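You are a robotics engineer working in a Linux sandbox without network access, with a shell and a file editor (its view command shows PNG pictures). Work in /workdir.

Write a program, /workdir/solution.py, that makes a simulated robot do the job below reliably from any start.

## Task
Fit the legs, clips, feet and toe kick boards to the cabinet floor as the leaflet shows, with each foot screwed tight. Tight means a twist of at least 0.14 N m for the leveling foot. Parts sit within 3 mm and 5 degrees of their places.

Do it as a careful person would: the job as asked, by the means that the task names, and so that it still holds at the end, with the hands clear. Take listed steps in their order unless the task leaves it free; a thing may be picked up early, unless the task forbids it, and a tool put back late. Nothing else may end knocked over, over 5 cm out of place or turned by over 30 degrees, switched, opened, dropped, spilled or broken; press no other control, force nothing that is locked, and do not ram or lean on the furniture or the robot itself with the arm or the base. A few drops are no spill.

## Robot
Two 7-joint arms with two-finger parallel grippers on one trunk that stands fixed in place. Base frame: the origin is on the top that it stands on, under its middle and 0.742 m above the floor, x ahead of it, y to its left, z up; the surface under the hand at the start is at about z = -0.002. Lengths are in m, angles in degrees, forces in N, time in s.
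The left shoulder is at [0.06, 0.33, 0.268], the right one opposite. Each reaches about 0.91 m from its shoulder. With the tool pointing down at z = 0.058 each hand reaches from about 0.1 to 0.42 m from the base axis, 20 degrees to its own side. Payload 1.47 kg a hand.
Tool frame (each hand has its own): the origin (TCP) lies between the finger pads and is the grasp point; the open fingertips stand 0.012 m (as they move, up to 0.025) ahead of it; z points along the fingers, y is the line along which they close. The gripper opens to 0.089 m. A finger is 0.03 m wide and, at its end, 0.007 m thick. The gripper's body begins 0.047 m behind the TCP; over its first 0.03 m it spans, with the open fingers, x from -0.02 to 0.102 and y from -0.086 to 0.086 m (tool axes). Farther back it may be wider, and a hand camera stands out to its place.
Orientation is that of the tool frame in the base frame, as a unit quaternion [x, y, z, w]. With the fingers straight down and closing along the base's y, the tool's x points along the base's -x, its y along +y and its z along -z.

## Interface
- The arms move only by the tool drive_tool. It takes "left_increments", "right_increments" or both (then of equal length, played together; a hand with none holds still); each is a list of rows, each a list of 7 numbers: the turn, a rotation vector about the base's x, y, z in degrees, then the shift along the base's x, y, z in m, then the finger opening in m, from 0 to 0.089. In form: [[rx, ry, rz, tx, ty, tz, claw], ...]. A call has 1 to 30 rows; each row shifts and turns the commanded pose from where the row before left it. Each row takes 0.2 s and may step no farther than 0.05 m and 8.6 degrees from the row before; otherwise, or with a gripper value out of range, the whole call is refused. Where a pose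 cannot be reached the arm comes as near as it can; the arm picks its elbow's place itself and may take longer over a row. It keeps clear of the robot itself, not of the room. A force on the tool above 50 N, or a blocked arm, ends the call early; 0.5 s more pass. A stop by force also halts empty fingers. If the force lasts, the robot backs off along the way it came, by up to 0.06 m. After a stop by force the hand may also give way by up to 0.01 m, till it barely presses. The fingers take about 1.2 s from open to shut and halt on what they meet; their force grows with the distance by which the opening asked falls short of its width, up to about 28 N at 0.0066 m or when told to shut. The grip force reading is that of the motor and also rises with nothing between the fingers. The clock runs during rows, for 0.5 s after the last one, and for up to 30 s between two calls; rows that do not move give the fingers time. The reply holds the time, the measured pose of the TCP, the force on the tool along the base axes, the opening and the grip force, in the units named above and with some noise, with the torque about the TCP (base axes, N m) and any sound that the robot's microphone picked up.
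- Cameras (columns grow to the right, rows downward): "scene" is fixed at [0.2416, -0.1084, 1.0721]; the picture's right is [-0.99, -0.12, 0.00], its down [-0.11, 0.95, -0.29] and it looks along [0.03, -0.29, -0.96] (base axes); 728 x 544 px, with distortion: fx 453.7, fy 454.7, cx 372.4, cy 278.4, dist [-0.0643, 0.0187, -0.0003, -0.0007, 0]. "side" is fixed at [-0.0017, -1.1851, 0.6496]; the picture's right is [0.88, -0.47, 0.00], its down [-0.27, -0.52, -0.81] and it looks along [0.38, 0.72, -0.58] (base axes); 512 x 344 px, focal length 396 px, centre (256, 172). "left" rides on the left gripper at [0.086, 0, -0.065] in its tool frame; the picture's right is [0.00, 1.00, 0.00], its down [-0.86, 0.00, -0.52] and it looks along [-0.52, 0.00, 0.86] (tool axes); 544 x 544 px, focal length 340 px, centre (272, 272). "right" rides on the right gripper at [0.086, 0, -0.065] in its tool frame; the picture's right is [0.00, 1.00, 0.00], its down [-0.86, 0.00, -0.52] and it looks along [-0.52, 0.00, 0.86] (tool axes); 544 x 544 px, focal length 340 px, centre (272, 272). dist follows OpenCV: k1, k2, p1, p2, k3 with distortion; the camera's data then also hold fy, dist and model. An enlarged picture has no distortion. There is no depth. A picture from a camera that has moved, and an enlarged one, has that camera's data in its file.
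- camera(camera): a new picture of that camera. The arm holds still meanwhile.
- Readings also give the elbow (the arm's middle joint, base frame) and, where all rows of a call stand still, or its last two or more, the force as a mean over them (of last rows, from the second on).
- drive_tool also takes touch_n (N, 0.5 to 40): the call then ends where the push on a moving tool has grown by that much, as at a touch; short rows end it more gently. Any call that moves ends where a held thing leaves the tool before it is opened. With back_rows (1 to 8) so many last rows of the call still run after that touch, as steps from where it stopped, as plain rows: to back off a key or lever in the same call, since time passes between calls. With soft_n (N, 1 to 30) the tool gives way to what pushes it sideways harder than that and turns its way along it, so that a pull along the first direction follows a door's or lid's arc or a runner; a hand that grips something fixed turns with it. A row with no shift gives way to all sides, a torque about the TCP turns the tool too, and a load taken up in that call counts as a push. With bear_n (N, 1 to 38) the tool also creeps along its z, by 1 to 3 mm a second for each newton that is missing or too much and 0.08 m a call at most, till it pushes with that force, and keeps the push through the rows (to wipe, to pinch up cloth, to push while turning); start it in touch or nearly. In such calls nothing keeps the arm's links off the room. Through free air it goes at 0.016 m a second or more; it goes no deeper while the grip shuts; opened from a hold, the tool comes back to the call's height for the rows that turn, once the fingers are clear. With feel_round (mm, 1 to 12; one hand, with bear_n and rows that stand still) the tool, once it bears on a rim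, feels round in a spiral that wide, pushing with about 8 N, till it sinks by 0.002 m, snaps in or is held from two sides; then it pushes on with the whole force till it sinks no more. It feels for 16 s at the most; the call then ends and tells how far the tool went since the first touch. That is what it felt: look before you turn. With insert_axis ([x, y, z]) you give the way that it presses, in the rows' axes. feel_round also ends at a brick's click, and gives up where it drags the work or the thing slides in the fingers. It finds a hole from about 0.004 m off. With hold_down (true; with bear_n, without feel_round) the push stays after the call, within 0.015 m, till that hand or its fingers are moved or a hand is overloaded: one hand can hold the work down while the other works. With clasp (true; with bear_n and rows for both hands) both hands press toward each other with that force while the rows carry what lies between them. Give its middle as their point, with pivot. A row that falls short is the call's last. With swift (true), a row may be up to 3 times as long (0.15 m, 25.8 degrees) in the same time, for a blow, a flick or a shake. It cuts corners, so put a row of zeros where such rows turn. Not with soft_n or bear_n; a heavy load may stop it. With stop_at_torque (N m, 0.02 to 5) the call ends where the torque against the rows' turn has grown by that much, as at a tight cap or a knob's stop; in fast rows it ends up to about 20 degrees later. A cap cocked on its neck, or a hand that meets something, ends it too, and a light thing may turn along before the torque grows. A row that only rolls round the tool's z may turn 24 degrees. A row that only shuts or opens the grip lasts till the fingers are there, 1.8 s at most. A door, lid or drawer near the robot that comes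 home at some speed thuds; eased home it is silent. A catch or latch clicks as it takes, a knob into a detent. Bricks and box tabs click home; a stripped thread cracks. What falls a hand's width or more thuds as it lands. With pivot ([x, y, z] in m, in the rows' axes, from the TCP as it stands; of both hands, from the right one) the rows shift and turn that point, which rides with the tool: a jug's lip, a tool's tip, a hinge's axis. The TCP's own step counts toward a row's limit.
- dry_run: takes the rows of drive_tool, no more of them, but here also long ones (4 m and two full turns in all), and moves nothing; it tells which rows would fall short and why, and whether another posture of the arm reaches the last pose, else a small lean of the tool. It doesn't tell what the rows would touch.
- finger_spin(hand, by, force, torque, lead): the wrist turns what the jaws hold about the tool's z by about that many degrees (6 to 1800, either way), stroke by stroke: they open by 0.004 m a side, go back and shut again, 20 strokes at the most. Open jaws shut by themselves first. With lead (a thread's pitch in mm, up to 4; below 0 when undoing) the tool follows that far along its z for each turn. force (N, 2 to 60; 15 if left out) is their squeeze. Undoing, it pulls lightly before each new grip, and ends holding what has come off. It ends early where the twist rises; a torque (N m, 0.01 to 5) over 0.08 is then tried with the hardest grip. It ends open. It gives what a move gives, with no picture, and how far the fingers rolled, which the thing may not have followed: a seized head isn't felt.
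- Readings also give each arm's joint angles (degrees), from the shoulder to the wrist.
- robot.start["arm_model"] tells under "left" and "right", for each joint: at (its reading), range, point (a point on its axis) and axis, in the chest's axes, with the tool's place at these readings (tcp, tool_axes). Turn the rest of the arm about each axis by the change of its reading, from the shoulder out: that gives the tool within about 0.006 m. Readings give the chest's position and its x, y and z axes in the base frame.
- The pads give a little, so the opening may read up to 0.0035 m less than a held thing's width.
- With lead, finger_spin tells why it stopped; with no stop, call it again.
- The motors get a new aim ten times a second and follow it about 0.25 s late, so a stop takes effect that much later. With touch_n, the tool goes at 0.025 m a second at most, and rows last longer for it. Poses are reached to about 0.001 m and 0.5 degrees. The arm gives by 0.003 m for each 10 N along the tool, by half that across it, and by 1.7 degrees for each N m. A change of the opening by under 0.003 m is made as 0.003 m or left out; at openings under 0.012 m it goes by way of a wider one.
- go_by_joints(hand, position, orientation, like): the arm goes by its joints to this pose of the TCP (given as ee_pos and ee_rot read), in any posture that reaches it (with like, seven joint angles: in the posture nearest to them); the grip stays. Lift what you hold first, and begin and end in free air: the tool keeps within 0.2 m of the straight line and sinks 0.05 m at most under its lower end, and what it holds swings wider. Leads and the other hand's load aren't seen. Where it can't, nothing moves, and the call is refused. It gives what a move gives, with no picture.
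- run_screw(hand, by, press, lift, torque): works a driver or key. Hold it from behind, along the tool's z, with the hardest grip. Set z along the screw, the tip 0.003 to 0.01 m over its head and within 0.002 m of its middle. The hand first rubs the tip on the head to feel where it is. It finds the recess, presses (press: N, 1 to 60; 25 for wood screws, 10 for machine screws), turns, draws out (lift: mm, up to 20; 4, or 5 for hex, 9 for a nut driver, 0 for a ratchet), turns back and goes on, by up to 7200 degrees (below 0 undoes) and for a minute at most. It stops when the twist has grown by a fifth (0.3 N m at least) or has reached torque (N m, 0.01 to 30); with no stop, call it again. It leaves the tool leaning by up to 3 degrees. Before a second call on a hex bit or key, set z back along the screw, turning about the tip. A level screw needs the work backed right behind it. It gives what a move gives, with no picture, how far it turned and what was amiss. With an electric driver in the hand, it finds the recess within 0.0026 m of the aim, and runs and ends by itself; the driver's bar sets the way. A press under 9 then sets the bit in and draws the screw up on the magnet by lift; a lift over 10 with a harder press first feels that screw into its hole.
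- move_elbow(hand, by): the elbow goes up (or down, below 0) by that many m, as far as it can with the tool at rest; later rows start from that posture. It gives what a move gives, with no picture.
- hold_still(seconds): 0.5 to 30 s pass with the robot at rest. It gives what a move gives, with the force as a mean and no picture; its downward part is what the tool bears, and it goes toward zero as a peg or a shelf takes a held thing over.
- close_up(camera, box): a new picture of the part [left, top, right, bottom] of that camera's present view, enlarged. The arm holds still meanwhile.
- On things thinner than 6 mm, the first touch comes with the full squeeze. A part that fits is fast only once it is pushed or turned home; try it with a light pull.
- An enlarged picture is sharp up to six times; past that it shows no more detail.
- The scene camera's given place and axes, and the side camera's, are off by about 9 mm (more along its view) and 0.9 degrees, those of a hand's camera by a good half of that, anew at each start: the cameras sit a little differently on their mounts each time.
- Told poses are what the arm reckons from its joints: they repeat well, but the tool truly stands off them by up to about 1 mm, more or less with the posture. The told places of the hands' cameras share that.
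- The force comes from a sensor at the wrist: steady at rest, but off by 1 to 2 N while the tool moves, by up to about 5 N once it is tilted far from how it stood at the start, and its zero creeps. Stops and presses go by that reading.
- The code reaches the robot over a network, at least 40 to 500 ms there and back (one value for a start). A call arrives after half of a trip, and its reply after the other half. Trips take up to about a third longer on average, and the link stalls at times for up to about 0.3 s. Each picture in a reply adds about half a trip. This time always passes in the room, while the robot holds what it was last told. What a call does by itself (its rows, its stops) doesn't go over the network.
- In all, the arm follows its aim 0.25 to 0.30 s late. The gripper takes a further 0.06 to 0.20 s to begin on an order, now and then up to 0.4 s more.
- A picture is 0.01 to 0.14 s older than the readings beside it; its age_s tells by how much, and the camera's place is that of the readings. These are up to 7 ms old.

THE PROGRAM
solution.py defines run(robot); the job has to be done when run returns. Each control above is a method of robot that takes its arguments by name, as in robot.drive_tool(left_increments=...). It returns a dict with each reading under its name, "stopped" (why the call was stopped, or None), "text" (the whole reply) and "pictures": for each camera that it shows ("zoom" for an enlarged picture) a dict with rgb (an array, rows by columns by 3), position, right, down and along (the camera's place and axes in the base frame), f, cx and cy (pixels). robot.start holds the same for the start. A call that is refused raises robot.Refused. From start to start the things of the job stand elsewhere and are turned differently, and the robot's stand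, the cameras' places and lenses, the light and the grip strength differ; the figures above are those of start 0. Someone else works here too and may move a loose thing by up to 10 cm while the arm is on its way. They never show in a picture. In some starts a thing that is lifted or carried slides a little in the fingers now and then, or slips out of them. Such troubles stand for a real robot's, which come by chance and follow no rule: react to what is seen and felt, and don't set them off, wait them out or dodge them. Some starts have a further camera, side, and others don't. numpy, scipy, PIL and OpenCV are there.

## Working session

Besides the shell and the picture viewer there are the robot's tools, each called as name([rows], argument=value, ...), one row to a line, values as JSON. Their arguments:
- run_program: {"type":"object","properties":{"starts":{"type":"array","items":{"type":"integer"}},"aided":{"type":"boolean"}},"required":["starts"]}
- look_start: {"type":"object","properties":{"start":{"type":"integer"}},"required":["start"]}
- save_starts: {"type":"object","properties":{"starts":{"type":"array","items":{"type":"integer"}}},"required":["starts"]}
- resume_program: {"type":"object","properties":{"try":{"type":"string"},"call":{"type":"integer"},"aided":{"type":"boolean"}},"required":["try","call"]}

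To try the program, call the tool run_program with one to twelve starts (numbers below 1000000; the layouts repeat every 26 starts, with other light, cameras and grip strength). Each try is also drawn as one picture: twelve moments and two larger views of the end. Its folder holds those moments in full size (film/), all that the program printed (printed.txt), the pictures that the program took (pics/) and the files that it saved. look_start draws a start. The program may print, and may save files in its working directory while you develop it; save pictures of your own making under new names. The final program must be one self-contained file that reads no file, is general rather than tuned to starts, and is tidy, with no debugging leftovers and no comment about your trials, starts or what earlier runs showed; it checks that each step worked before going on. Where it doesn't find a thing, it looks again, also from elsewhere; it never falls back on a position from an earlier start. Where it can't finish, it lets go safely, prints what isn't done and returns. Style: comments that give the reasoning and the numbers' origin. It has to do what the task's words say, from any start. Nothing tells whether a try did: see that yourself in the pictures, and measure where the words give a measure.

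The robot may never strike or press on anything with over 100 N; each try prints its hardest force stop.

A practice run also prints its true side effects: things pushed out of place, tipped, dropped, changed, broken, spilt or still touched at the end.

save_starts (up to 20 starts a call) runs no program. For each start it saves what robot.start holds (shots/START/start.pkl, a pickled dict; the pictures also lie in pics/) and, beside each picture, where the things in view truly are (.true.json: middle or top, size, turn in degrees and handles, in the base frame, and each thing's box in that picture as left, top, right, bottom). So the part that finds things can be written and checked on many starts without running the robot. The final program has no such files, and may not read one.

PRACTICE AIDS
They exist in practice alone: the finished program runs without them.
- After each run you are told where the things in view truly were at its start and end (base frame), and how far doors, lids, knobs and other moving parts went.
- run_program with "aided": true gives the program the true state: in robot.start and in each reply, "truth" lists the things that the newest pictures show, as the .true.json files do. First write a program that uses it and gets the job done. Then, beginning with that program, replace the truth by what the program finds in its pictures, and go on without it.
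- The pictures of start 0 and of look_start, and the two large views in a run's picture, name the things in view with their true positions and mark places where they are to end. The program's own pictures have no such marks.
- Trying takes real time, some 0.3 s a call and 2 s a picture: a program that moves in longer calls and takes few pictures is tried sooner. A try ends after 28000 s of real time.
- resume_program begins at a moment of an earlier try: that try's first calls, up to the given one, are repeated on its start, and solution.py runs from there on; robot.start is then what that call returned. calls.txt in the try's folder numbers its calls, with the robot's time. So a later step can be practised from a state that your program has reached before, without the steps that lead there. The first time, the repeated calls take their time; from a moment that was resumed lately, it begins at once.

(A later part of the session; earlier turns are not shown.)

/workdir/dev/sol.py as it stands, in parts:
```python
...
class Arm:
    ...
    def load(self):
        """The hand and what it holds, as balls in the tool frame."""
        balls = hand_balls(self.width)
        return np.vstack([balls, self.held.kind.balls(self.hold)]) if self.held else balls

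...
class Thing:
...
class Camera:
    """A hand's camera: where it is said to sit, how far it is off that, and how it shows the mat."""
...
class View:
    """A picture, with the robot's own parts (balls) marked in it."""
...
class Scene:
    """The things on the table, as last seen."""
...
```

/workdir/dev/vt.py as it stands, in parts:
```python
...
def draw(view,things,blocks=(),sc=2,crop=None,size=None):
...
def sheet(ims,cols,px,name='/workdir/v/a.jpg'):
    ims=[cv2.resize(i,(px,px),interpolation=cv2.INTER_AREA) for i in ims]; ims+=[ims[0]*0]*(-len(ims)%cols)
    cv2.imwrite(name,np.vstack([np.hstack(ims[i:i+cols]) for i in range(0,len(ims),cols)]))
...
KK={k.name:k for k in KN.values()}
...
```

```bash
cd /workdir && cat src/80_fitting.py dev/h_log.py dev/build.py
```

```text
# ---------------------------------------------------------------- fitting

# How far above its seat each part first meets what it goes into or over.
ENTRY = {LEG: 18, CLIP: 67, FOOT: 20, BOARD: 35}
GIVE = 0.4  # The arm and the pads yield by this many mm for each newton along the tool.
THREAD = 12.0  # A foot sits this high on the start of its thread, which has a pitch of 3 mm.
TIGHT = 0.22  # N m: half as much again as the task asks, and less than turns the whole work.


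class Fitter:
    """Takes parts and fits them."""

    def __init__(self, robot):
        self.scene = Scene()
        self.mover = Mover(robot, self.scene)
        self.watcher = Watcher(self.mover, self.scene)
        self.planner = Planner(self.mover, self.scene, self.watcher)

    def come_above(self, arm, thing, pose, grip):
        approach = self.planner.approach(arm, thing, pose, grip)
        if not approach:
            raise Setback(f'the hand has no room at the {thing.kind.name}')
        self.mover.travel(arm, approach.high)
        return approach

    def close_on(self, arm, thing, grip):
        self.mover.fingers(arm, 0)
        if not -4.5 < arm.width - grip.width < 2:  # The pads give by up to 3.5 mm.
            raise Setback(f'the fingers shut to {arm.width:.0f} mm on a {thing.kind.name}')

    def take_hold(self, arm, thing, grip):
        """Looks at a thing from high above and from close by, and grips it where it is now."""
        approach = self.come_above(arm, thing, thing.pose, grip)
        planned = thing.pose = approach.pose
        views = []
        arm.opening = grip.width + GAPE
        for last in False, True:
            views.append(self.watcher.picture(arm))
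            if not self.scene.confirm(thing, views) or apart(thing.pose, planned) > 8:
                raise Setback(f'a {thing.kind.name} is not where it was')
            tool = thing.pose @ grip.tool
            tips = apply(tool, hand_balls(arm.opening)[:, :3])[:, 2].min()
            clear = shift(z=apply(thing.pose, thing.kind.skin)[:, 2].max() - tips + 14) @ tool
            if not last:
                self.mover.drive(arm, clear)
            elif self.mover.drive(arm, clear, tool, pace=5, touch_n=5):
                raise Setback(f'the fingers met something beside a {thing.kind.name}')
        self.close_on(arm, thing, grip)
        return approach

    def pick(self, arm, thing, grip):
        approach = self.take_hold(arm, thing, grip)
        arm.held, arm.grip, arm.hold = thing, grip, inv(grip.tool)
        self.mover.rise(arm, approach.rise, pace=18)

    def let_go(self, arm):
        """Takes the load off the arm, so that it doesn't spring forward, and opens the fingers."""
        if arm.force[2] > 4:
            self.mover.rise(arm, GIVE * arm.force[2], pace=4)
        arm.held = None
        self.mover.fingers(arm, min(arm.width + GAPE, WIDEST))

    def check_hold(self, arm, views):
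        """Measures how the held thing lies between the pads; it may have slid along them."""
        pose = fit(arm.held.kind, arm.tool @ arm.hold, views, (), (3, 0.3, 3, 0.01, 5, 0.01),
                   (8, 6, 4, 2, 1, 1), frame=arm.tool)
        arm.hold = inv(arm.tool) @ pose
        arm.held.pose = pose

    def aim(self, arm, seat):
        """From high above a seat, brings the held part close over it. Returns the tool's pose for
        the part seated. Part and seat are measured in the same pictures, so that the errors of
        camera and arm cancel."""
        scene, thing = self.scene, arm.held
        kind, floor = thing.kind, scene.floor
        planned = floor.pose
        views = [self.watcher.picture(arm)]
        self.check_hold(arm, views)
        if not scene.confirm(floor, views) or apart(floor.pose, planned) > 8:
            raise Setback('the cabinet floor is not where it was')
        self.mover.drive(arm, floor.pose @ seat @ shift(z=ENTRY[kind] + 22) @ inv(arm.hold))
        mouth = (floor.pose @ seat @ shift(z=ENTRY[kind] + 15))[:3, 3]
        views = [self.watcher.picture(arm), self.watcher.picture(arm, mouth, 2.5 * kind.size)]
        self.check_hold(arm, views)
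        scene.confirm(floor, views)
        place = floor.pose @ seat
        if kind in (CLIP, FOOT):
            # A leg is loose in its socket: its top can be some millimetres off.
            leg = min(scene.all(LEG), key=lambda leg: apart(leg.pose, place))
            top = leg.pose @ shift(z=85)
            seen = fit(LEG, leg.pose, views, scene.blocks(leg), (2, 2, 0.003, 1, 1, 2),
                       (5, 3, 2, 1, 1), frame=top) @ shift(z=85)
            place = moved(place, step_to(top, seen) * ON_TABLE)
        return place @ inv(arm.hold)

    def set_in(self, arm, seated, entry, depth):
        """Lowers the held part till it touches; it has to get `depth` mm past the mouth."""
        def past():
            return entry - (arm.tool[2, 3] - seated[2, 3])

        self.mover.drive(arm, shift(z=entry + 6) @ seated)
        self.mover.drive(arm, shift(z=entry + 5) @ seated, shift(z=entry - 22) @ seated, pace=2,
                         touch_n=4)
        if past() < depth:
            self.mover.drive(arm, arm.tool, bear_n=9, feel_round=4, insert_axis=[0, 0, -1])
        if past() < depth:
            raise Setback(f'a {arm.held.kind.name} stopped {past():.1f} mm into its place')

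    def push(self, arm, end, force):
        """Goes on toward a pose and beyond it, till the push has grown by `force`."""
        return self.mover.drive(arm, shift(z=-3 - GIVE * force) @ end, pace=3, touch_n=force)

    def seat(self, arm, seat):
        thing = arm.held
        thing.seat, thing.pose = seat, self.scene.floor.pose @ seat
        return thing

    def fit_leg(self, arm, seat):
        approach = self.come_above(arm, arm.held, self.planner.over(seat), arm.grip)
        seated = self.aim(arm, inv(self.planner.over(np.eye(4))) @ approach.pose)
        self.set_in(arm, seated, ENTRY[LEG], 4)
        self.push(arm, seated, 20)
        leg = self.seat(arm, seat)
        leg.home = arm.tool[2, 3] - seated[2, 3] < 2
        self.let_go(arm)
        self.mover.rise(arm, approach.rise)

    def fit_clip(self, arm, seat):
        approach = self.come_above(arm, arm.held, self.planner.over(seat), arm.grip)
        seated = self.aim(arm, seat)
        self.set_in(arm, seated, ENTRY[CLIP], -3)
        # The clip is a tight fit from the first millimetres on, so only a push tells if it is on.
        if self.mover.drive(arm, shift(z=40) @ seated, pace=3, touch_n=40):
            raise Setback('a clip did not go onto its leg')
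        self.push(arm, seated, 15)
        clip = self.seat(arm, seat)
        self.let_go(arm)
        rim = clip.pose[2, 3] + 14 + fingertip(34)
        upright = shift(*seated[:2, 3], rim) @ down(heading(seated))
        self.mover.drive(arm, shift(z=12) @ upright)
        self.mover.fingers(arm, 34)
        self.push(arm, upright, 38)
        clip.home = arm.tool[2, 3] - rim < 2
        self.let_go(arm)
        self.mover.rise(arm, approach.rise - 10)

    def fit_foot(self, arm, seat):
        foot, grip = arm.held, arm.grip
        balls, obstacles = grip.balls(), self.scene.obstacles(foot)
        options = []
        for approach in self.planner.approaches(arm, foot, self.planner.over(seat), grip):
            options.append((self.mover.roll_room(arm, approach.low, -1, balls, obstacles), approach))
        if not options:
            raise Setback('the hand has no room over a leg')
        stroke, approach = max(options, key=first)
        self.mover.travel(arm, approach.high)
        seated = self.aim(arm, inv(self.planner.over(np.eye(4))) @ approach.pose)
        self.set_in(arm, seated, ENTRY[FOOT], 5)
        self.seat(arm, seat)
        self.screw(arm, foot, grip, arm.tool[2, 3] - seated[2, 3])
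        self.let_go(arm)
        self.mover.rise(arm, 80)

    def screw(self, arm, foot, grip, height):
        """Turns a gripped foot down its thread, stroke by stroke, and tightens it."""
        mover = self.mover
        balls, obstacles = grip.balls(), self.scene.obstacles(foot, *self.scene.all(LEG))
        turned, quick = 0, 1200
        while turned < 2200:
            stroke = mover.roll_room(arm, arm.joints, -1, balls, obstacles)
            fast = np.clip(quick - turned, 0, stroke)
            if fast and mover.roll(arm, -fast, swing=20, bear_n=3, stop_at_torque=0.1):
                break
            if fast < stroke and mover.roll(arm, fast - stroke, swing=2.5, bear_n=6, stop_at_torque=0.1):
                break
            turned += stroke
            self.let_go(arm)
            mover.roll(arm, mover.roll_room(arm, arm.joints, 1, balls, obstacles), swing=23)
            self.close_on(arm, foot, grip)
        for _ in range(15):
            if arm.torque[2] > TIGHT:
                foot.home = True
                return
            mover.roll(arm, -1, swing=0.5, bear_n=8)

    def fit_board(self, arm, seat):
        approach = self.come_above(arm, arm.held, self.planner.over(seat), arm.grip)
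        seated = self.aim(arm, seat)
        # The board's lower edge passes the eyes with only 2 mm to spare, so it comes from outside.
        outside = shift(*-4 * (self.scene.floor.pose @ seat)[:3, 1]) @ seated
        if self.mover.drive(arm, shift(z=ENTRY[BOARD] + 10) @ outside, shift(z=26) @ outside, pace=5,
                            touch_n=5):
            raise Setback('a board met something on its way down')
        self.set_in(arm, seated, 14, -3)
        self.push(arm, seated, 30)
        board = self.seat(arm, seat)
        board.home = arm.tool[2, 3] - seated[2, 3] < 2
        self.let_go(arm)
        self.mover.rise(arm, approach.rise)

    def set_down(self, arm, goal):
        thing = arm.held
        approach = self.come_above(arm, thing, goal, arm.grip)
        self.check_hold(arm, [self.watcher.picture(arm)])
        tool = approach.pose @ inv(arm.hold)
        self.mover.drive(arm, shift(z=12) @ tool)
        self.mover.drive(arm, shift(z=-3) @ tool, pace=2, touch_n=2.5)
        thing.pose = approach.pose
        self.let_go(arm)
        self.mover.rise(arm, approach.rise)

    def make_room(self):
        plan = self.planner.roomier_floor()
        if plan:
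            floor, arm = plan.thing, plan.arm
            slide = plan.goal @ inv(floor.pose)
            approach = self.take_hold(arm, floor, plan.grip)
            gripped = arm.tool
            self.mover.drive(arm, slide @ gripped, pace=4, touch_n=15)
            self.scene.move(floor, shift(*step_to(gripped, arm.tool)[:2]) @ floor.pose)
            self.let_go(arm)
            self.mover.rise(arm, approach.rise)

    def fit_next(self, kind):
        planner = self.planner
        loose = self.scene.loose(kind)
        plan = next(filter(None, (planner.direct(thing, thing.pose) for thing in loose)), None)
        if plan:
            self.pick(plan.arm, plan.thing, plan.grip)
            fitting = {LEG: self.fit_leg, CLIP: self.fit_clip, FOOT: self.fit_foot,
                       BOARD: self.fit_board}[kind]
            fitting(plan.arm, plan.goal)
            return
        plan = next(filter(None, map(planner.detour, loose)), None)
        if not plan:
            raise Setback(f'no {kind.name} can be taken')
        self.pick(plan.arm, plan.thing, plan.grip)
        self.set_down(plan.arm, plan.goal)

    def work(self):
        for arm in self.mover.arms:
            if arm.tool[2, 3] < 345 and arm.tool[0, 3] > 250:
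                self.mover.rise(arm, 350 - arm.tool[2, 3])
        self.watcher.survey()
        self.make_room()
        for kind in SEATS:
            while self.scene.free_seats(kind):
                self.fit_next(kind)
        for arm in self.mover.arms:
            self.mover.park(arm)


def run(robot):
    Fitter(robot).work()
# ---- dev logging hook
import pickle,time,traceback
_LOG=None; _ST=dict(t=0,n=0,truth={},views=[],F=None)
def _log(*a): print('%4d %6.1f'%(_ST['n'],_ST['t']),*a,file=_LOG,flush=True)
def _f(v,k=1): return ' '.join(('%%.%df'%k)%x for x in np.ravel(v))
def _p(T): return '[%s|%.1f t%.1f]'%(_f(T[:3,3]),heading(T),np.degrees(np.arccos(min(abs(T[2,2]),1))))
class _Robot:
    def __init__(s,r): s.r=r; s.start=r.start; s.Refused=r.Refused
    def __getattr__(s,name):
        def f(**k):
            _ST['n']+=1
            try: rep=getattr(s.r,name)(**k)
            except s.Refused as e: _log('REFUSED',name,e); raise
            _ST['t']=rep.get('time_s',_ST['t']); h=k.get('hand') or next((x[:-11] for x in k if x.endswith('_increments')),None)
            if rep.get('truth') and rep.get('pictures'): _ST['truth']=rep['truth']
            if h and h+'_ee_pos' in rep:
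                T=shift(*1000*np.array(rep[h+'_ee_pos'])); T[:3,:3]=Rotation.from_quat(rep[h+'_ee_rot']).as_matrix()
                rows=k.get(h+'_increments'); o={a:b for a,b in k.items() if a in('touch_n','bear_n','stop_at_torque','feel_round','soft_n')}
                _log('  ',h[0],'go' if rows is None else 'd%d(%s)'%(len(rows),_f(np.sum(rows,0)[2:6]*[1,1e3,1e3,1e3])),' '.join('%s%s'%(a[:2],b) for a,b in o.items()),_p(T),'F',_f(rep[h+'_force']),'T%.2f'%rep[h+'_torque'][2],'w%.1f'%(1000*rep[h+'_gripper_width']),(rep['stopped'] or '')[-45:],*[l for l in rep['text'].split('\n') if l.startswith('heard')])
            return rep
        return f
def _wrap(cls,name,show):
    g=getattr(cls,name)
    def f(s,*a,**k):
        before=show(s,None,*a) if show else _log('==',name,*[x.kind.name+_p(x.pose) if isinstance(x,Thing) else x.name if isinstance(x,(Arm,Kind)) else 'g%d'%[i for G in GRIPS.values() for i,q in enumerate(G) if q is x][0] if isinstance(x,Grip) else _p(x) if isinstance(x,np.ndarray) and x.shape==(4,4) else '' for x in a])
        r=g(s,*a,**k)
        if show: show(s,(before,r),*a)
        return r
    setattr(cls,name,f)
def _true(t):
    c=[(1000*np.array(x['centre']),x) for x in _ST['truth'] if x['name'].split()[-1]==t.kind.name.split()[-1]]
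    if not c: return ''
    c,x=min(c,key=lambda c:norm(c[0]-t.middle())); return 'true-est %s tilt %s'%(_f(c-t.middle()),x['tilt'])
def _confirm(s,r,t,views):
    if r is None: return t.pose
    _log('  confirm',t.kind.name,r[1],'m%.2f'%match(t.kind,t.pose,views,s.blocks(t)),'step',_f(step_to(r[0],t.pose)),_true(t))
def _hold(s,r,arm,views,*a):
    if r is None: return arm.hold
    n=inv(arm.grip.tool); m=shift(*arm.held.kind.middle)
    _log('  hold m%.2f'%match(arm.held.kind,arm.tool@arm.hold,views,()),'off nominal',_f(step_to(n@m,arm.hold@m)),_true(arm.held))
def _pic(s,r,arm,*a):
    if r is None: return
    v=r[1]; S=s.scene
    _ST['views'].append(dict(n=_ST['n'],arm=arm.name,pic={k:x for k,x in _ST['pic'].items() if k!='rgb'},png=cv2.imencode('.png',_ST['pic']['rgb'],[cv2.IMWRITE_PNG_COMPRESSION,1])[1],balls=np.float32(v.balls),tool=arm.tool,error=v.camera.error,table=S.table,truth=_ST['truth'],
        things=[(t.kind.name,t.pose,t.seat is not None) for t in S.things],held=S.things.index(arm.held) if arm.held else None,hold=arm.hold,grip=arm.grip and arm.grip.tool))
_vi=View.__init__
def _vinit(s,p,*a): _ST['pic']=p; _vi(s,p,*a)
View.__init__=_vinit
def _survey(s,r):
    if r is None: return _log('== survey')
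    _log('table %.2f'%s.scene.table,*[_f(step_to(np.eye(4),c.error),2)+';' for c in s.cameras.values()])
    for t in s.scene.things: _log('  ',t.kind.name,_p(t.pose))
_wrap(Scene,'confirm',_confirm); _wrap(Fitter,'check_hold',_hold); _wrap(Watcher,'picture',_pic); _wrap(Watcher,'survey',_survey)
for _n in 'pick fit_leg fit_clip fit_foot fit_board set_down make_room screw recover press finish inspect'.split():
    if hasattr(Fitter,_n): _wrap(Fitter,_n,None)
_si=Setback.__init__
def _sinit(s,m): _log('!! SETBACK',m); _si(s,m)
Setback.__init__=_sinit
_run=run
def run(robot):
    global _LOG
    _LOG=open('log.txt','w'); t=time.time(); c=time.process_time()
    try: _run(_Robot(robot))
    except Exception as e: _log(traceback.format_exc()); print('CRASH',repr(e)[:200])
    _log('end real %.0f cpu %.0f'%(time.time()-t,time.process_time()-c)); pickle.dump(_ST['views'],open('views.pkl','wb'))
import glob,sys
src='\n\n'.join(open(f).read() for f in sorted(glob.glob('/workdir/src/*.py')))
open('/workdir/dev/sol.py','w').write(src)
if len(sys.argv)>1:
    for h in sys.argv[1:]:
        if h!='final': src+='\n\n'+open(f'/workdir/dev/{h}.py').read()
    open('/workdir/solution.py','w').write(src)
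print(src.count('\n'),'lines')
```

```bash
cd /workdir && cat dev/vt.py dev/t_plan.py dev/ed.py
```

```text
import sys,pickle,time,glob; sys.path.insert(0,'/workdir/dev')
from sol import *
import sol
np.set_printoptions(precision=2,suppress=True,linewidth=170)
KN={'floor':FLOOR,'leg':LEG,'clip':CLIP,'foot':FOOT,'board':BOARD,'holder':HOLDER,'stand':STAND,'leaflet':LEAFLET}
def tpose(t):
    k=KN.get(t['name'].split()[-1])
    if k is None: return None,None
    T=shift(*1000*np.array(t['centre']))@turn('z',t['yaw']-(90 if k is CLIP else 0))@shift(*-k.middle)
    return k,T
def robot_balls(v):
    B=[]
    for a in (Arm('right',-1),Arm('left',1)):
        c,r=a.shells(a.frames(v['joints'][a.name])); h=hand_balls(v['width'][a.name])
        B+=[np.c_[c[0],r],np.c_[apply(v['tool'][a.name],h[:,:3]),h[:,3]]]
    return np.vstack(B)
def load(n):
    f=glob.glob(f'/workdir/runs/01[01]_start{n}/survey.pkl')[0]; V,t0=pickle.load(open(f,'rb')); cams={}; views=[]; truth={}
    for v in V:
        if v['arm'] not in cams: cams[v['arm']]=Camera(v['pic'],v['tool'][v['arm']])
        w=View(v['pic'],cams[v['arm']],robot_balls(v)); w.rgb=v['pic']['rgb']; w.raw=v; views.append(w)
        for t in v['truth']: truth[t['name'],tuple(np.round(t['centre'],2))]=t
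    return views,cams,list(truth.values())
def draw(view,things,blocks=(),sc=2,crop=None,size=None):
    im=cv2.resize(view.rgb[...,::-1].copy(),None,fx=sc,fy=sc,interpolation=cv2.INTER_CUBIC)
    for t in things:
        P,_=view.outline(t.kind,t.pose,[b for o in things if o is not t for b in o.blocks()]+list(blocks))
        for p in (view.project(P)[0] if len(P) else ()): cv2.circle(im,tuple(int(x*16) for x in (p+.5)*sc-.5),16,(0,0,255),-1,cv2.LINE_AA,4)
    if crop is not None:
        p,d=view.project(np.array(crop)); r=int(size*view.f/d*sc/2)
        im=cv2.getRectSubPix(im,(2*r,2*r),tuple(map(float,p*sc)))
    return im
def sheet(ims,cols,px,name='/workdir/v/a.jpg'):
    ims=[cv2.resize(i,(px,px),interpolation=cv2.INTER_AREA) for i in ims]; ims+=[ims[0]*0]*(-len(ims)%cols)
    cv2.imwrite(name,np.vstack([np.hstack(ims[i:i+cols]) for i in range(0,len(ims),cols)]))
AREA=((-70,-950),(560,560))
KK={k.name:k for k in KN.values()}
def ld(n):
    views,cams,truth=load(n)
    th,err=pickle.load(open(f'/tmp/fit{n}.pkl','rb'))
    for k,c in cams.items(): c.error=err[k]
    [v.mark_robot() for v in views]
    S=Scene(); S.unseen=[]; S.things=[Thing(KK[a],p) for a,p in th]; S.floor=S.things[0]; S.table=S.floor.pose[2,3]
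    return views,S,truth
import sys; sys.path.insert(0,'/workdir/dev')
from vt import *
class Rb: start=pickle.load(open('/workdir/shots/0/start.pkl','rb'))
class W: pass
for n in map(int,sys.argv[1:]):
    views,S,truth=ld(n); M=Mover(Rb,S); w=W(); w.overview=views; P=Planner(M,S,w); t0=time.time(); line=''
    for a in M.arms: a.joints=a.parked
    p=P.roomier_floor()
    if p: line+=' slide%s'%step_to(S.floor.pose,p.goal)[:2].round(); S.move(S.floor,p.goal)
    for kind in SEATS:
        line+=' |'+kind.name
        for _ in range(10):
            if not S.free_seats(kind): break
            L=S.loose(kind); p=next(filter(None,(P.direct(t,t.pose) for t in L)),None)
            gi=lambda p:[i for i,g in enumerate(GRIPS[kind]) if g is p.grip][0]
            if p:
                line+=' %s%d'%(p.arm.name[0],gi(p))
                if kind is FOOT: line+='(%d)'%max(M.roll_room(p.arm,a.low,-1,p.grip.balls(),S.obstacles(p.thing)) for a in P.approaches(p.arm,p.thing,P.over(p.goal),p.grip))
                p.thing.seat=p.goal; p.thing.pose=S.floor.pose@p.goal; continue
            p=next(filter(None,map(P.detour,L)),None)
            if not p: line+=' STUCK%s'%[t.middle().round().tolist() for t in L]; break
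            line+=' via%s%d%s'%(p.arm.name[0],gi(p),[*p.goal[:2,3].round().tolist(),round(np.degrees(np.arccos(p.goal[2,2])))]); p.thing.pose=p.goal
    print(n,'%.0fs'%(time.time()-t0),line)
def sub(f,a,b):
    f='/workdir/src/'+f if '/' not in f else f
    s=open(f).read(); assert s.count(a)==1,(f,a[:60],s.count(a)); open(f,'w').write(s.replace(a,b))
def between(f,a,b,new):
    "replace from the start of a up to (not including) b; b None = end"
    f='/workdir/src/'+f if '/' not in f else f
    s=open(f).read(); assert s.count(a)==1,(f,a[:60],s.count(a)); i=s.index(a); j=len(s) if b is None else s.index(b,i+1)
    open(f,'w').write(s[:i]+new+s[j:])
```

```bash
cd /workdir && grep -n "fit_clip" runs/013_start13/log.txt; awk '/== fit_clip/{c++} c>=1 && c<=2' runs/013_start13/log.txt | cut -c1-190 | head -90
```

```text
145: 159  273.9 == fit_clip right [-90.0 -52.3 39.0|-90.0 t0.0]
170: 183  309.3 == fit_clip right [-90.0 52.3 39.0|90.0 t0.0]
195: 207  346.5 == fit_clip right [90.0 -52.3 39.0|-90.0 t0.0]
220: 231  385.1 == fit_clip right [90.0 52.3 39.0|90.0 t0.0]
 159  273.9 == fit_clip right [-90.0 -52.3 39.0|-90.0 t0.0]
 160  276.7    r go  [421.0 -256.5 203.5|5.5 t0.2] F -0.1 -0.5 -0.2 T-0.01 w40.0 
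 162  277.8   hold m0.52 off nominal 0.8 0.6 1.5 -0.0 -2.9 0.0 true-est -0.2 0.1 -1.0 tilt 3
 162  277.8   confirm cabinet floor True m0.74 step -0.4 0.2 0.0 0.0 0.0 -0.1 true-est -0.5 -0.0 -0.1 tilt 0
 163  280.0    r d3(0.1 -2.5 1.6 -53.0)  [419.3 -254.0 150.7|5.8 t3.2] F 0.0 -0.5 0.0 T0.01 w40.0 
 165  280.0   hold m0.60 off nominal 0.8 0.9 1.2 -0.0 -2.8 0.0 true-est -0.6 0.6 -1.1 tilt 1
 165  280.0   confirm cabinet floor True m0.63 step -0.2 -0.2 0.0 0.0 0.0 0.1 true-est -0.3 0.2 -0.1 tilt 0
 166  281.2    r d1(-0.3 -1.5 -1.0 -16.4)  [417.4 -254.8 134.8|5.8 t2.8] F -0.1 -0.4 -0.1 T0.00 w40.0 
 167  283.0    r d15(-0.3 0.4 -0.2 -28.5) to4 [418.2 -255.1 128.9|5.3 t2.9] F 0.1 -0.4 0.6 T0.00 w40.0  the row's line, as far along as the tool got
 168  285.6    r d10(0.3 -0.4 0.1 -27.6) to40 [419.7 -254.5 110.3|5.9 t2.4] F -7.5 -2.3 21.1 T0.01 w40.0 
 169  288.8    r d20(-0.3 -1.9 -0.5 -58.0) to15 [422.7 -254.3 79.7|5.7 t2.8] F -1.4 -0.9 3.4 T0.02 w39.2  the row's line, as far along as the tool got
 170  290.1    r d1(0.0 0.0 0.0 0.0)  [423.3 -254.3 79.5|5.9 t2.9] F 0.1 -0.7 2.8 T0.01 w55.2 
 171  290.9    r d1(-0.3 -5.5 -0.7 5.3)  [416.8 -254.7 84.2|5.8 t0.2] F -0.8 -0.2 0.1 T0.00 w54.8 
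 172  292.8    r d1(0.0 0.0 0.0 0.0)  [416.7 -254.7 84.4|5.8 t0.2] F 0.0 -0.5 -0.1 T0.00 w39.6 
 173  295.1    r d10(-0.3 1.1 -0.3 -29.8) to38 [425.3 -254.0 79.3|5.6 t1.3] F -1.0 -1.3 3.4 T0.02 w39.2  the row's line, as far along as the tool got
 174  296.3    r d1(0.0 0.0 0.0 0.0)  [426.1 -253.8 79.1|5.6 t1.4] F 0.5 -0.8 2.8 T0.01 w55.2 
 175  298.1    r d6(0.0 0.0 0.0 130.0)  [424.6 -253.6 208.7|5.6 t1.3] F 0.0 -0.4 -0.1 T0.00 w55.2 
 175  298.1 == pick right clip[90.9 -568.4 -4.4|-4.0 t0.0] g0
 176  300.5    r go  [90.4 -568.0 162.0|-3.9 t0.3] F 0.3 -0.6 -0.1 T0.00 w55.2 
 178  301.6   confirm clip True m0.64 step -0.8 -0.2 0.0 -0.0 0.0 -0.2 true-est -0.4 1.4 -0.6 tilt 0
 179  303.3    r d5(-0.2 -0.9 -0.4 -120.7)  [90.6 -568.4 41.6|-4.4 t0.4] F 0.0 -0.4 -0.2 T0.01 w55.2 
 180  303.3   confirm clip True m0.64 step -0.1 0.0 0.0 0.0 0.0 -0.1 true-est -0.3 1.4 -0.6 tilt 0
 181  305.1    r d5(0.1 -0.6 -0.2 -19.9) to5 [89.6 -569.1 21.3|-3.9 t0.3] F 0.3 -0.4 -0.4 T0.00 w55.2 
 182  306.9    r d1(0.0 0.0 0.0 0.0)  [89.6 -568.8 21.5|-3.9 t0.3] F 0.0 -0.4 -0.2 T0.00 w40.0 
 183  309.3    r d8(0.0 0.0 0.0 140.0)  [89.5 -568.6 161.6|-3.9 t0.2] F -0.1 -0.4 -0.3 T0.00 w40.0 
 183  309.3 == fit_clip right [-90.0 52.3 39.0|90.0 t0.0]
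 184  312.6    r go  [316.3 -265.6 203.7|-174.4 t0.3] F 0.0 -0.4 -0.3 T0.00 w40.0 
 186  313.7   hold m0.55 off nominal 0.6 0.5 2.1 -0.0 -4.9 0.0 true-est -0.3 -0.6 -1.5 tilt 5
 186  313.7   confirm cabinet floor True m0.65 step 0.4 0.6 0.0 0.0 -0.0 0.1 true-est -0.7 -0.3 -0.1 tilt 0
 187  315.1    r d3(0.3 2.9 0.0 -53.0)  [319.3 -265.9 150.5|-174.1 t5.3] F 0.0 -0.4 -0.4 T0.00 w40.0 
 189  315.1   hold m0.63 off nominal 0.7 0.4 1.7 0.0 -4.9 0.0 true-est -0.5 -1.3 -0.8 tilt 1
 189  315.1   confirm cabinet floor True m0.79 step 0.3 0.1 0.0 -0.0 -0.0 -0.0 true-est -0.9 -0.4 -0.1 tilt 0
 190  316.3    r d1(-0.4 0.4 0.6 -16.1)  [319.7 -266.1 134.8|-174.6 t4.7] F -0.2 -0.4 -0.4 T0.00 w40.0 
 191  318.0    r d15(0.0 0.0 0.8 -28.4) to4 [319.9 -264.8 129.3|-174.6 t4.8] F -0.5 -0.5 0.5 T0.01 w40.0  the row's line, as far along as the tool got
 192  320.6    r d10(-0.0 -0.2 -0.5 -27.9) to40 [324.6 -263.5 111.2|-174.8 t4.3] F -1.9 -2.9 20.7 T-0.01 w40.0 
 193  323.8    r d20(0.2 -4.9 -1.8 -58.8) to15 [323.8 -264.3 82.0|-174.3 t4.2] F -1.1 -0.8 1.6 T0.00 w39.6  the row's line, as far along as the tool got
 194  325.0    r d1(0.0 0.0 0.0 0.0)  [324.2 -264.3 82.4|-174.3 t4.2] F -0.7 -0.6 2.6 T0.00 w55.2 
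 195  325.8    r d1(-0.3 -4.5 -1.0 2.4)  [319.7 -265.6 84.0|-174.8 t0.4] F -0.2 -0.5 -0.4 T0.00 w55.2 
 196  327.6    r d1(0.0 0.0 0.0 0.0)  [319.5 -265.8 84.4|-174.8 t0.3] F 0.4 -0.4 0.3 T0.01 w39.6 
 197  329.5    r d10(0.2 0.2 0.5 -29.8) to38 [322.9 -264.5 82.8|-174.8 t0.1] F -2.1 -0.6 3.3 T0.00 w39.6  the row's line, as far along as the tool got
 198  331.2    r d1(0.0 0.0 0.0 0.0)  [322.8 -264.5 83.2|-174.8 t0.2] F -0.5 -0.7 1.3 T0.00 w55.6 
 199  333.0    r d6(0.0 0.0 0.0 130.0)  [322.9 -264.6 212.8|-174.7 t0.2] F 0.1 -0.5 0.0 T0.01 w55.6 
 199  333.0 == pick right clip[490.7 -575.5 -4.4|-74.5 t0.0] g0
 200  337.7    r go  [491.1 -575.9 161.8|-74.5 t0.2] F 0.1 -0.4 -0.2 T0.00 w55.6 
 202  338.7   confirm clip True m0.65 step -1.0 0.1 0.0 0.0 0.0 -0.2 true-est -0.4 0.4 -0.6 tilt 0
 203  340.5    r d5(-0.2 -1.3 0.3 -120.1)  [490.1 -574.5 42.0|-74.5 t0.2] F 0.2 -0.6 -0.4 T0.00 w55.6 
 204  340.5   confirm clip True m0.55 step -0.9 -0.0 0.0 0.0 0.0 0.0 true-est 0.5 0.5 -0.6 tilt 0
 205  342.3    r d5(-0.2 -1.3 -1.0 -20.3) to5 [487.8 -575.7 21.6|-75.0 t0.1] F -0.1 -0.3 -0.2 T0.00 w55.6 
 206  344.3    r d1(0.0 0.0 0.0 0.0)  [487.7 -575.7 21.6|-75.0 t0.1] F 0.0 -0.3 0.0 T0.00 w40.0 
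 207  346.5    r d8(0.0 0.0 0.0 140.0)  [488.2 -575.9 161.4|-75.0 t0.1] F 0.1 -0.3 -0.5 T0.00 w40.0 
```

```bash
cd /workdir && ls dev runs/013_start13 && sed -n 160,172p runs/013_start13/calls.txt | cut -c1-200; python3 - <<'E'
import pickle,numpy as np
V=pickle.load(open('runs/013_start13/views.pkl','rb'))
for v in V:
    if v['n']>=160: print(v['n'],[(t['name'][-6:],t['centre'],t['tilt']) for t in v['truth'] if 'clip' in t['name'] and t['centre'][2]>.03])
print(V[-1]['truth'][0])
E
awk '/== fit_clip/{c++} c>=1 && c<=1' runs/013_start7/log.txt | cut -c1-150 | head -18; grep -n "50 N\|SETBACK" runs/013_start7/log.txt runs/013_start7/printed.txt
```

```text
dev:
__pycache__
build.py
ed.py
h_log.py
h_open.py
h_self.py
h_survey.py
kin.py
lib0.py
meas.py
mont.py
ov.py
sol.py
t_dbg.py
t_foot.py
t_plan.py
t_search.py
t_self.py
vt.py

runs/013_start13:
calls.txt
film
film.png
log.txt
pics
printed.txt
solution.py
views.pkl
160 225.2 s hold_still
161 225.3 s camera
162 227.0 s drive_tool
163 227.3 s camera
164 227.4 s close_up
165 228.4 s drive_tool
166 232.0 s drive_tool
167 233.7 s drive_tool
168 234.9 s drive_tool
169 236.7 s drive_tool
170 238.7 s go_by_joints
171 239.8 s hold_still
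172 239.9 s camera
162 [('k clip', [0.432, -0.256, 0.182], 3)]
164 [('k clip', [0.431, -0.253, 0.13], 1)]
165 [('k clip', [0.431, -0.253, 0.13], 1)]
178 [('k clip', [0.421, -0.255, 0.104], 36)]
180 [('k clip', [0.421, -0.255, 0.104], 36)]
186 [('k clip', [0.421, -0.255, 0.104], 36), ('k clip', [0.305, -0.267, 0.181], 5)]
188 [('k clip', [0.421, -0.255, 0.104], 36), ('k clip', [0.306, -0.268, 0.13], 1)]
189 [('k clip', [0.421, -0.255, 0.104], 36), ('k clip', [0.306, -0.268, 0.13], 1)]
202 [('k clip', [0.421, -0.255, 0.104], 36), ('k clip', [0.317, -0.265, 0.102], 44)]
204 [('k clip', [0.421, -0.255, 0.104], 36), ('k clip', [0.317, -0.265, 0.102], 44)]
210 [('k clip', [0.421, -0.255, 0.104], 36), ('k clip', [0.317, -0.265, 0.102], 44), ('k clip', [0.413, -0.076, 0.184], 0)]
212 [('k clip', [0.421, -0.255, 0.104], 36), ('k clip', [0.317, -0.265, 0.102], 44), ('k clip', [0.412, -0.074, 0.131], 0)]
213 [('k clip', [0.421, -0.255, 0.104], 36), ('k clip', [0.317, -0.265, 0.102], 44), ('k clip', [0.412, -0.074, 0.131], 0)]
226 [('k clip', [0.421, -0.255, 0.104], 36), ('k clip', [0.318, -0.265, 0.102], 44), ('k clip', [0.413, -0.076, 0.041], 0)]
228 [('k clip', [0.421, -0.255, 0.104], 36), ('k clip', [0.318, -0.265, 0.102], 44), ('k clip', [0.413, -0.076, 0.041], 0)]
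234 [('k clip', [0.421, -0.255, 0.104], 36), ('k clip', [0.318, -0.265, 0.102], 44), ('k clip', [0.288, -0.088, 0.184], 0), ('k clip', [0.413, -0.076, 0.041], 0)]
236 [('k clip', [0.421, -0.255, 0.104], 36), ('k clip', [0.318, -0.265, 0.102], 44), ('k clip', [0.288, -0.088, 0.13], 0), ('k clip', [0.413, -0.076, 0.041], 0)]
237 [('k clip', [0.421, -0.255, 0.104], 36), ('k clip', [0.318, -0.265, 0.102], 44), ('k clip', [0.288, -0.088, 0.13], 0), ('k clip', [0.413, -0.076, 0.041], 0)]
251 [('k clip', [0.421, -0.255, 0.104], 36), ('k clip', [0.318, -0.266, 0.102], 44), ('k clip', [0.285, -0.104, 0.041], 0), ('k clip', [0.413, -0.076, 0.041], 0)]
253 [('k clip', [0.421, -0.255, 0.104], 36), ('k clip', [0.318, -0.266, 0.102], 44), ('k clip', [0.285, -0.104, 0.041], 0), ('k clip', [0.413, -0.076, 0.041], 0)]
259 [('k clip', [0.421, -0.255, 0.104], 36), ('k clip', [0.318, -0.266, 0.102], 44), ('k clip', [0.285, -0.104, 0.041], 0), ('k clip', [0.413, -0.076, 0.041], 0)]
261 [('k clip', [0.421, -0.255, 0.104], 36), ('k clip', [0.318, -0.266, 0.102], 44), ('k clip', [0.285, -0.104, 0.041], 0), ('k clip', [0.413, -0.076, 0.041], 0)]
262 [('k clip', [0.421, -0.255, 0.104], 36), ('k clip', [0.318, -0.266, 0.102], 44), ('k clip', [0.285, -0.104, 0.041], 0), ('k clip', [0.413, -0.076, 0.041], 0)]
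{'name': 'cabinet floor', 'centre': [0.359, -0.172, 0.015], 'size': [0.26, 0.23, 0.039], 'yaw': -84.0, 'tilt': 0, 'foot_top_z': [-0.005, 0.034]}
 167  345.7 == fit_clip right [-90.0 -52.3 39.0|-90.0 t0.0]
 168  348.4    r go  [393.1 -182.5 198.9|3.9 t0.3] F 0.1 0.1 0.3 T0.01 w40.0 
 170  349.7   hold m0.60 off nominal -0.2 -0.6 -0.4 0.0 -0.2 -0.0 true-est 0.8 -0.4 -1.2 tilt 0
 170  349.7   confirm cabinet floor True m0.75 step 0.3 0.9 -0.0 -0.0 -0.0 0.0 true-est -0.5 0.7 -0.0 tilt 0
 171  351.7    r d3(0.1 0.8 0.4 -54.7)  [394.3 -182.4 144.1|3.8 t0.2] F 0.0 0.1 0.3 T0.01 w40.0 
 173  351.7   hold m0.60 off nominal -0.2 -0.5 -0.7 -0.0 -0.0 0.0 true-est 0.7 0.2 -0.7 tilt 0
 173  351.7   confirm cabinet floor True m0.73 step -0.2 0.3 -0.0 -0.0 -0.0 -0.0 true-est -0.3 0.4 -0.0 tilt 0
 174  353.9    r d1(0.3 -0.4 0.3 -16.2)  [393.9 -182.4 128.2|4.4 t0.1] F -0.1 0.0 0.4 T0.00 w40.0 
 175  355.9    r d15(-0.3 -0.0 0.3 -28.3) to4 [394.4 -181.7 121.9|3.8 t0.4] F 0.0 0.0 0.4 T0.01 w40.0  the row's line, as far along as the tool got
 176  358.5    r d9(0.3 -0.5 -0.4 -27.0) to40 [395.0 -181.2 103.7|4.2 t0.3] F -4.0 -1.8 16.6 T0.00 w40.0 
 177  363.3    r d20(-0.1 -1.1 -0.9 -57.8) to15 [393.3 -181.8 55.8|4.2 t0.4] F 1.2 -0.2 1.2 T0.00 w40.0  the row's line, as far along as the tool got
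 178  364.8    r d1(0.0 0.0 0.0 0.0)  [391.6 -182.4 55.6|4.2 t0.4] F 0.0 0.3 0.3 T0.01 w55.9 
 179  365.8    r d1(-0.1 2.3 0.3 24.1)  [393.9 -181.6 80.2|3.7 t0.4] F 0.1 0.2 0.5 T0.02 w55.9 
 180  367.7    r d1(0.0 0.0 0.0 0.0)  [394.0 -181.6 80.2|3.7 t0.3] F 0.0 0.1 0.3 T0.01 w34.0 
 181  370.8    r d11(0.4 -0.1 -0.5 -30.7) to38 [395.0 -181.2 67.7|4.1 t0.3] F 0.4 0.5 0.9 T0.01 w34.8  the row's line, as far along as the tool got
 182  372.2    r d1(0.0 0.0 0.0 0.0)  [394.2 -181.9 66.8|4.1 t0.3] F 0.1 0.0 0.2 T0.01 w50.5 
 183  374.4    r d6(0.0 0.0 0.0 130.0)  [393.8 -181.9 197.5|4.1 t0.2] F 0.1 0.1 0.1 T0.00 w50.5 
 183  374.4 == pick right clip[397.5 -533.1 -9.5|11.2 t0.0] g0
runs/013_start7/log.txt:241: 254  498.4 !! SETBACK a clip is not where it was
```

```bash
cd /workdir && cat >> dev/vt.py <<'E'
_MC={}
def rv(run,ns=None):
    "views of a logged run: dict n -> View with .rec, .S (scene), .held"
    V=pickle.load(open(glob.glob(f'/workdir/runs/{run}/views.pkl')[0],'rb')); cams={}; out={}
    for i,r in enumerate(V):
        if ns is not None and r['n'] not in ns and i>3 and r['arm'] in cams and len(cams[r['arm']].mats)>2 : continue
        pic=dict(r['pic'],rgb=cv2.imdecode(r['png'],1))
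        if r['arm'] not in cams: cams[r['arm']]=Camera(pic,r['tool'])
        c=cams[r['arm']]; c.error=r['error']
        v=View(pic,c,r['balls']); v.rgb=pic['rgb']; v.rec=r
        S=v.S=Scene(); S.unseen=[]; S.table=r['table']; S.things=[Thing(KK[a],p) for a,p,s in r['things']]; S.floor=S.things[0] if S.things else None
        v.held=None
        if r['held'] is not None: v.held=S.things[r['held']]; v.held.pose=r['tool']@r['hold']
        out[r['n']]=v
    return out
E
python3 dev/build.py; cat > /tmp/b.py <<'E'
import sys; sys.path.insert(0,'/workdir/dev')
from vt import *
V=rv('013_start13',[162,164,165,189]); ims=[]
for n in 162,164,165,189: ims.append(draw(V[n],V[n].S.things,sc=1))
sheet(ims,2,544)
E
rm -f v/a.jpg; python3 /tmp/b.py
```

```text
1618 lines
```

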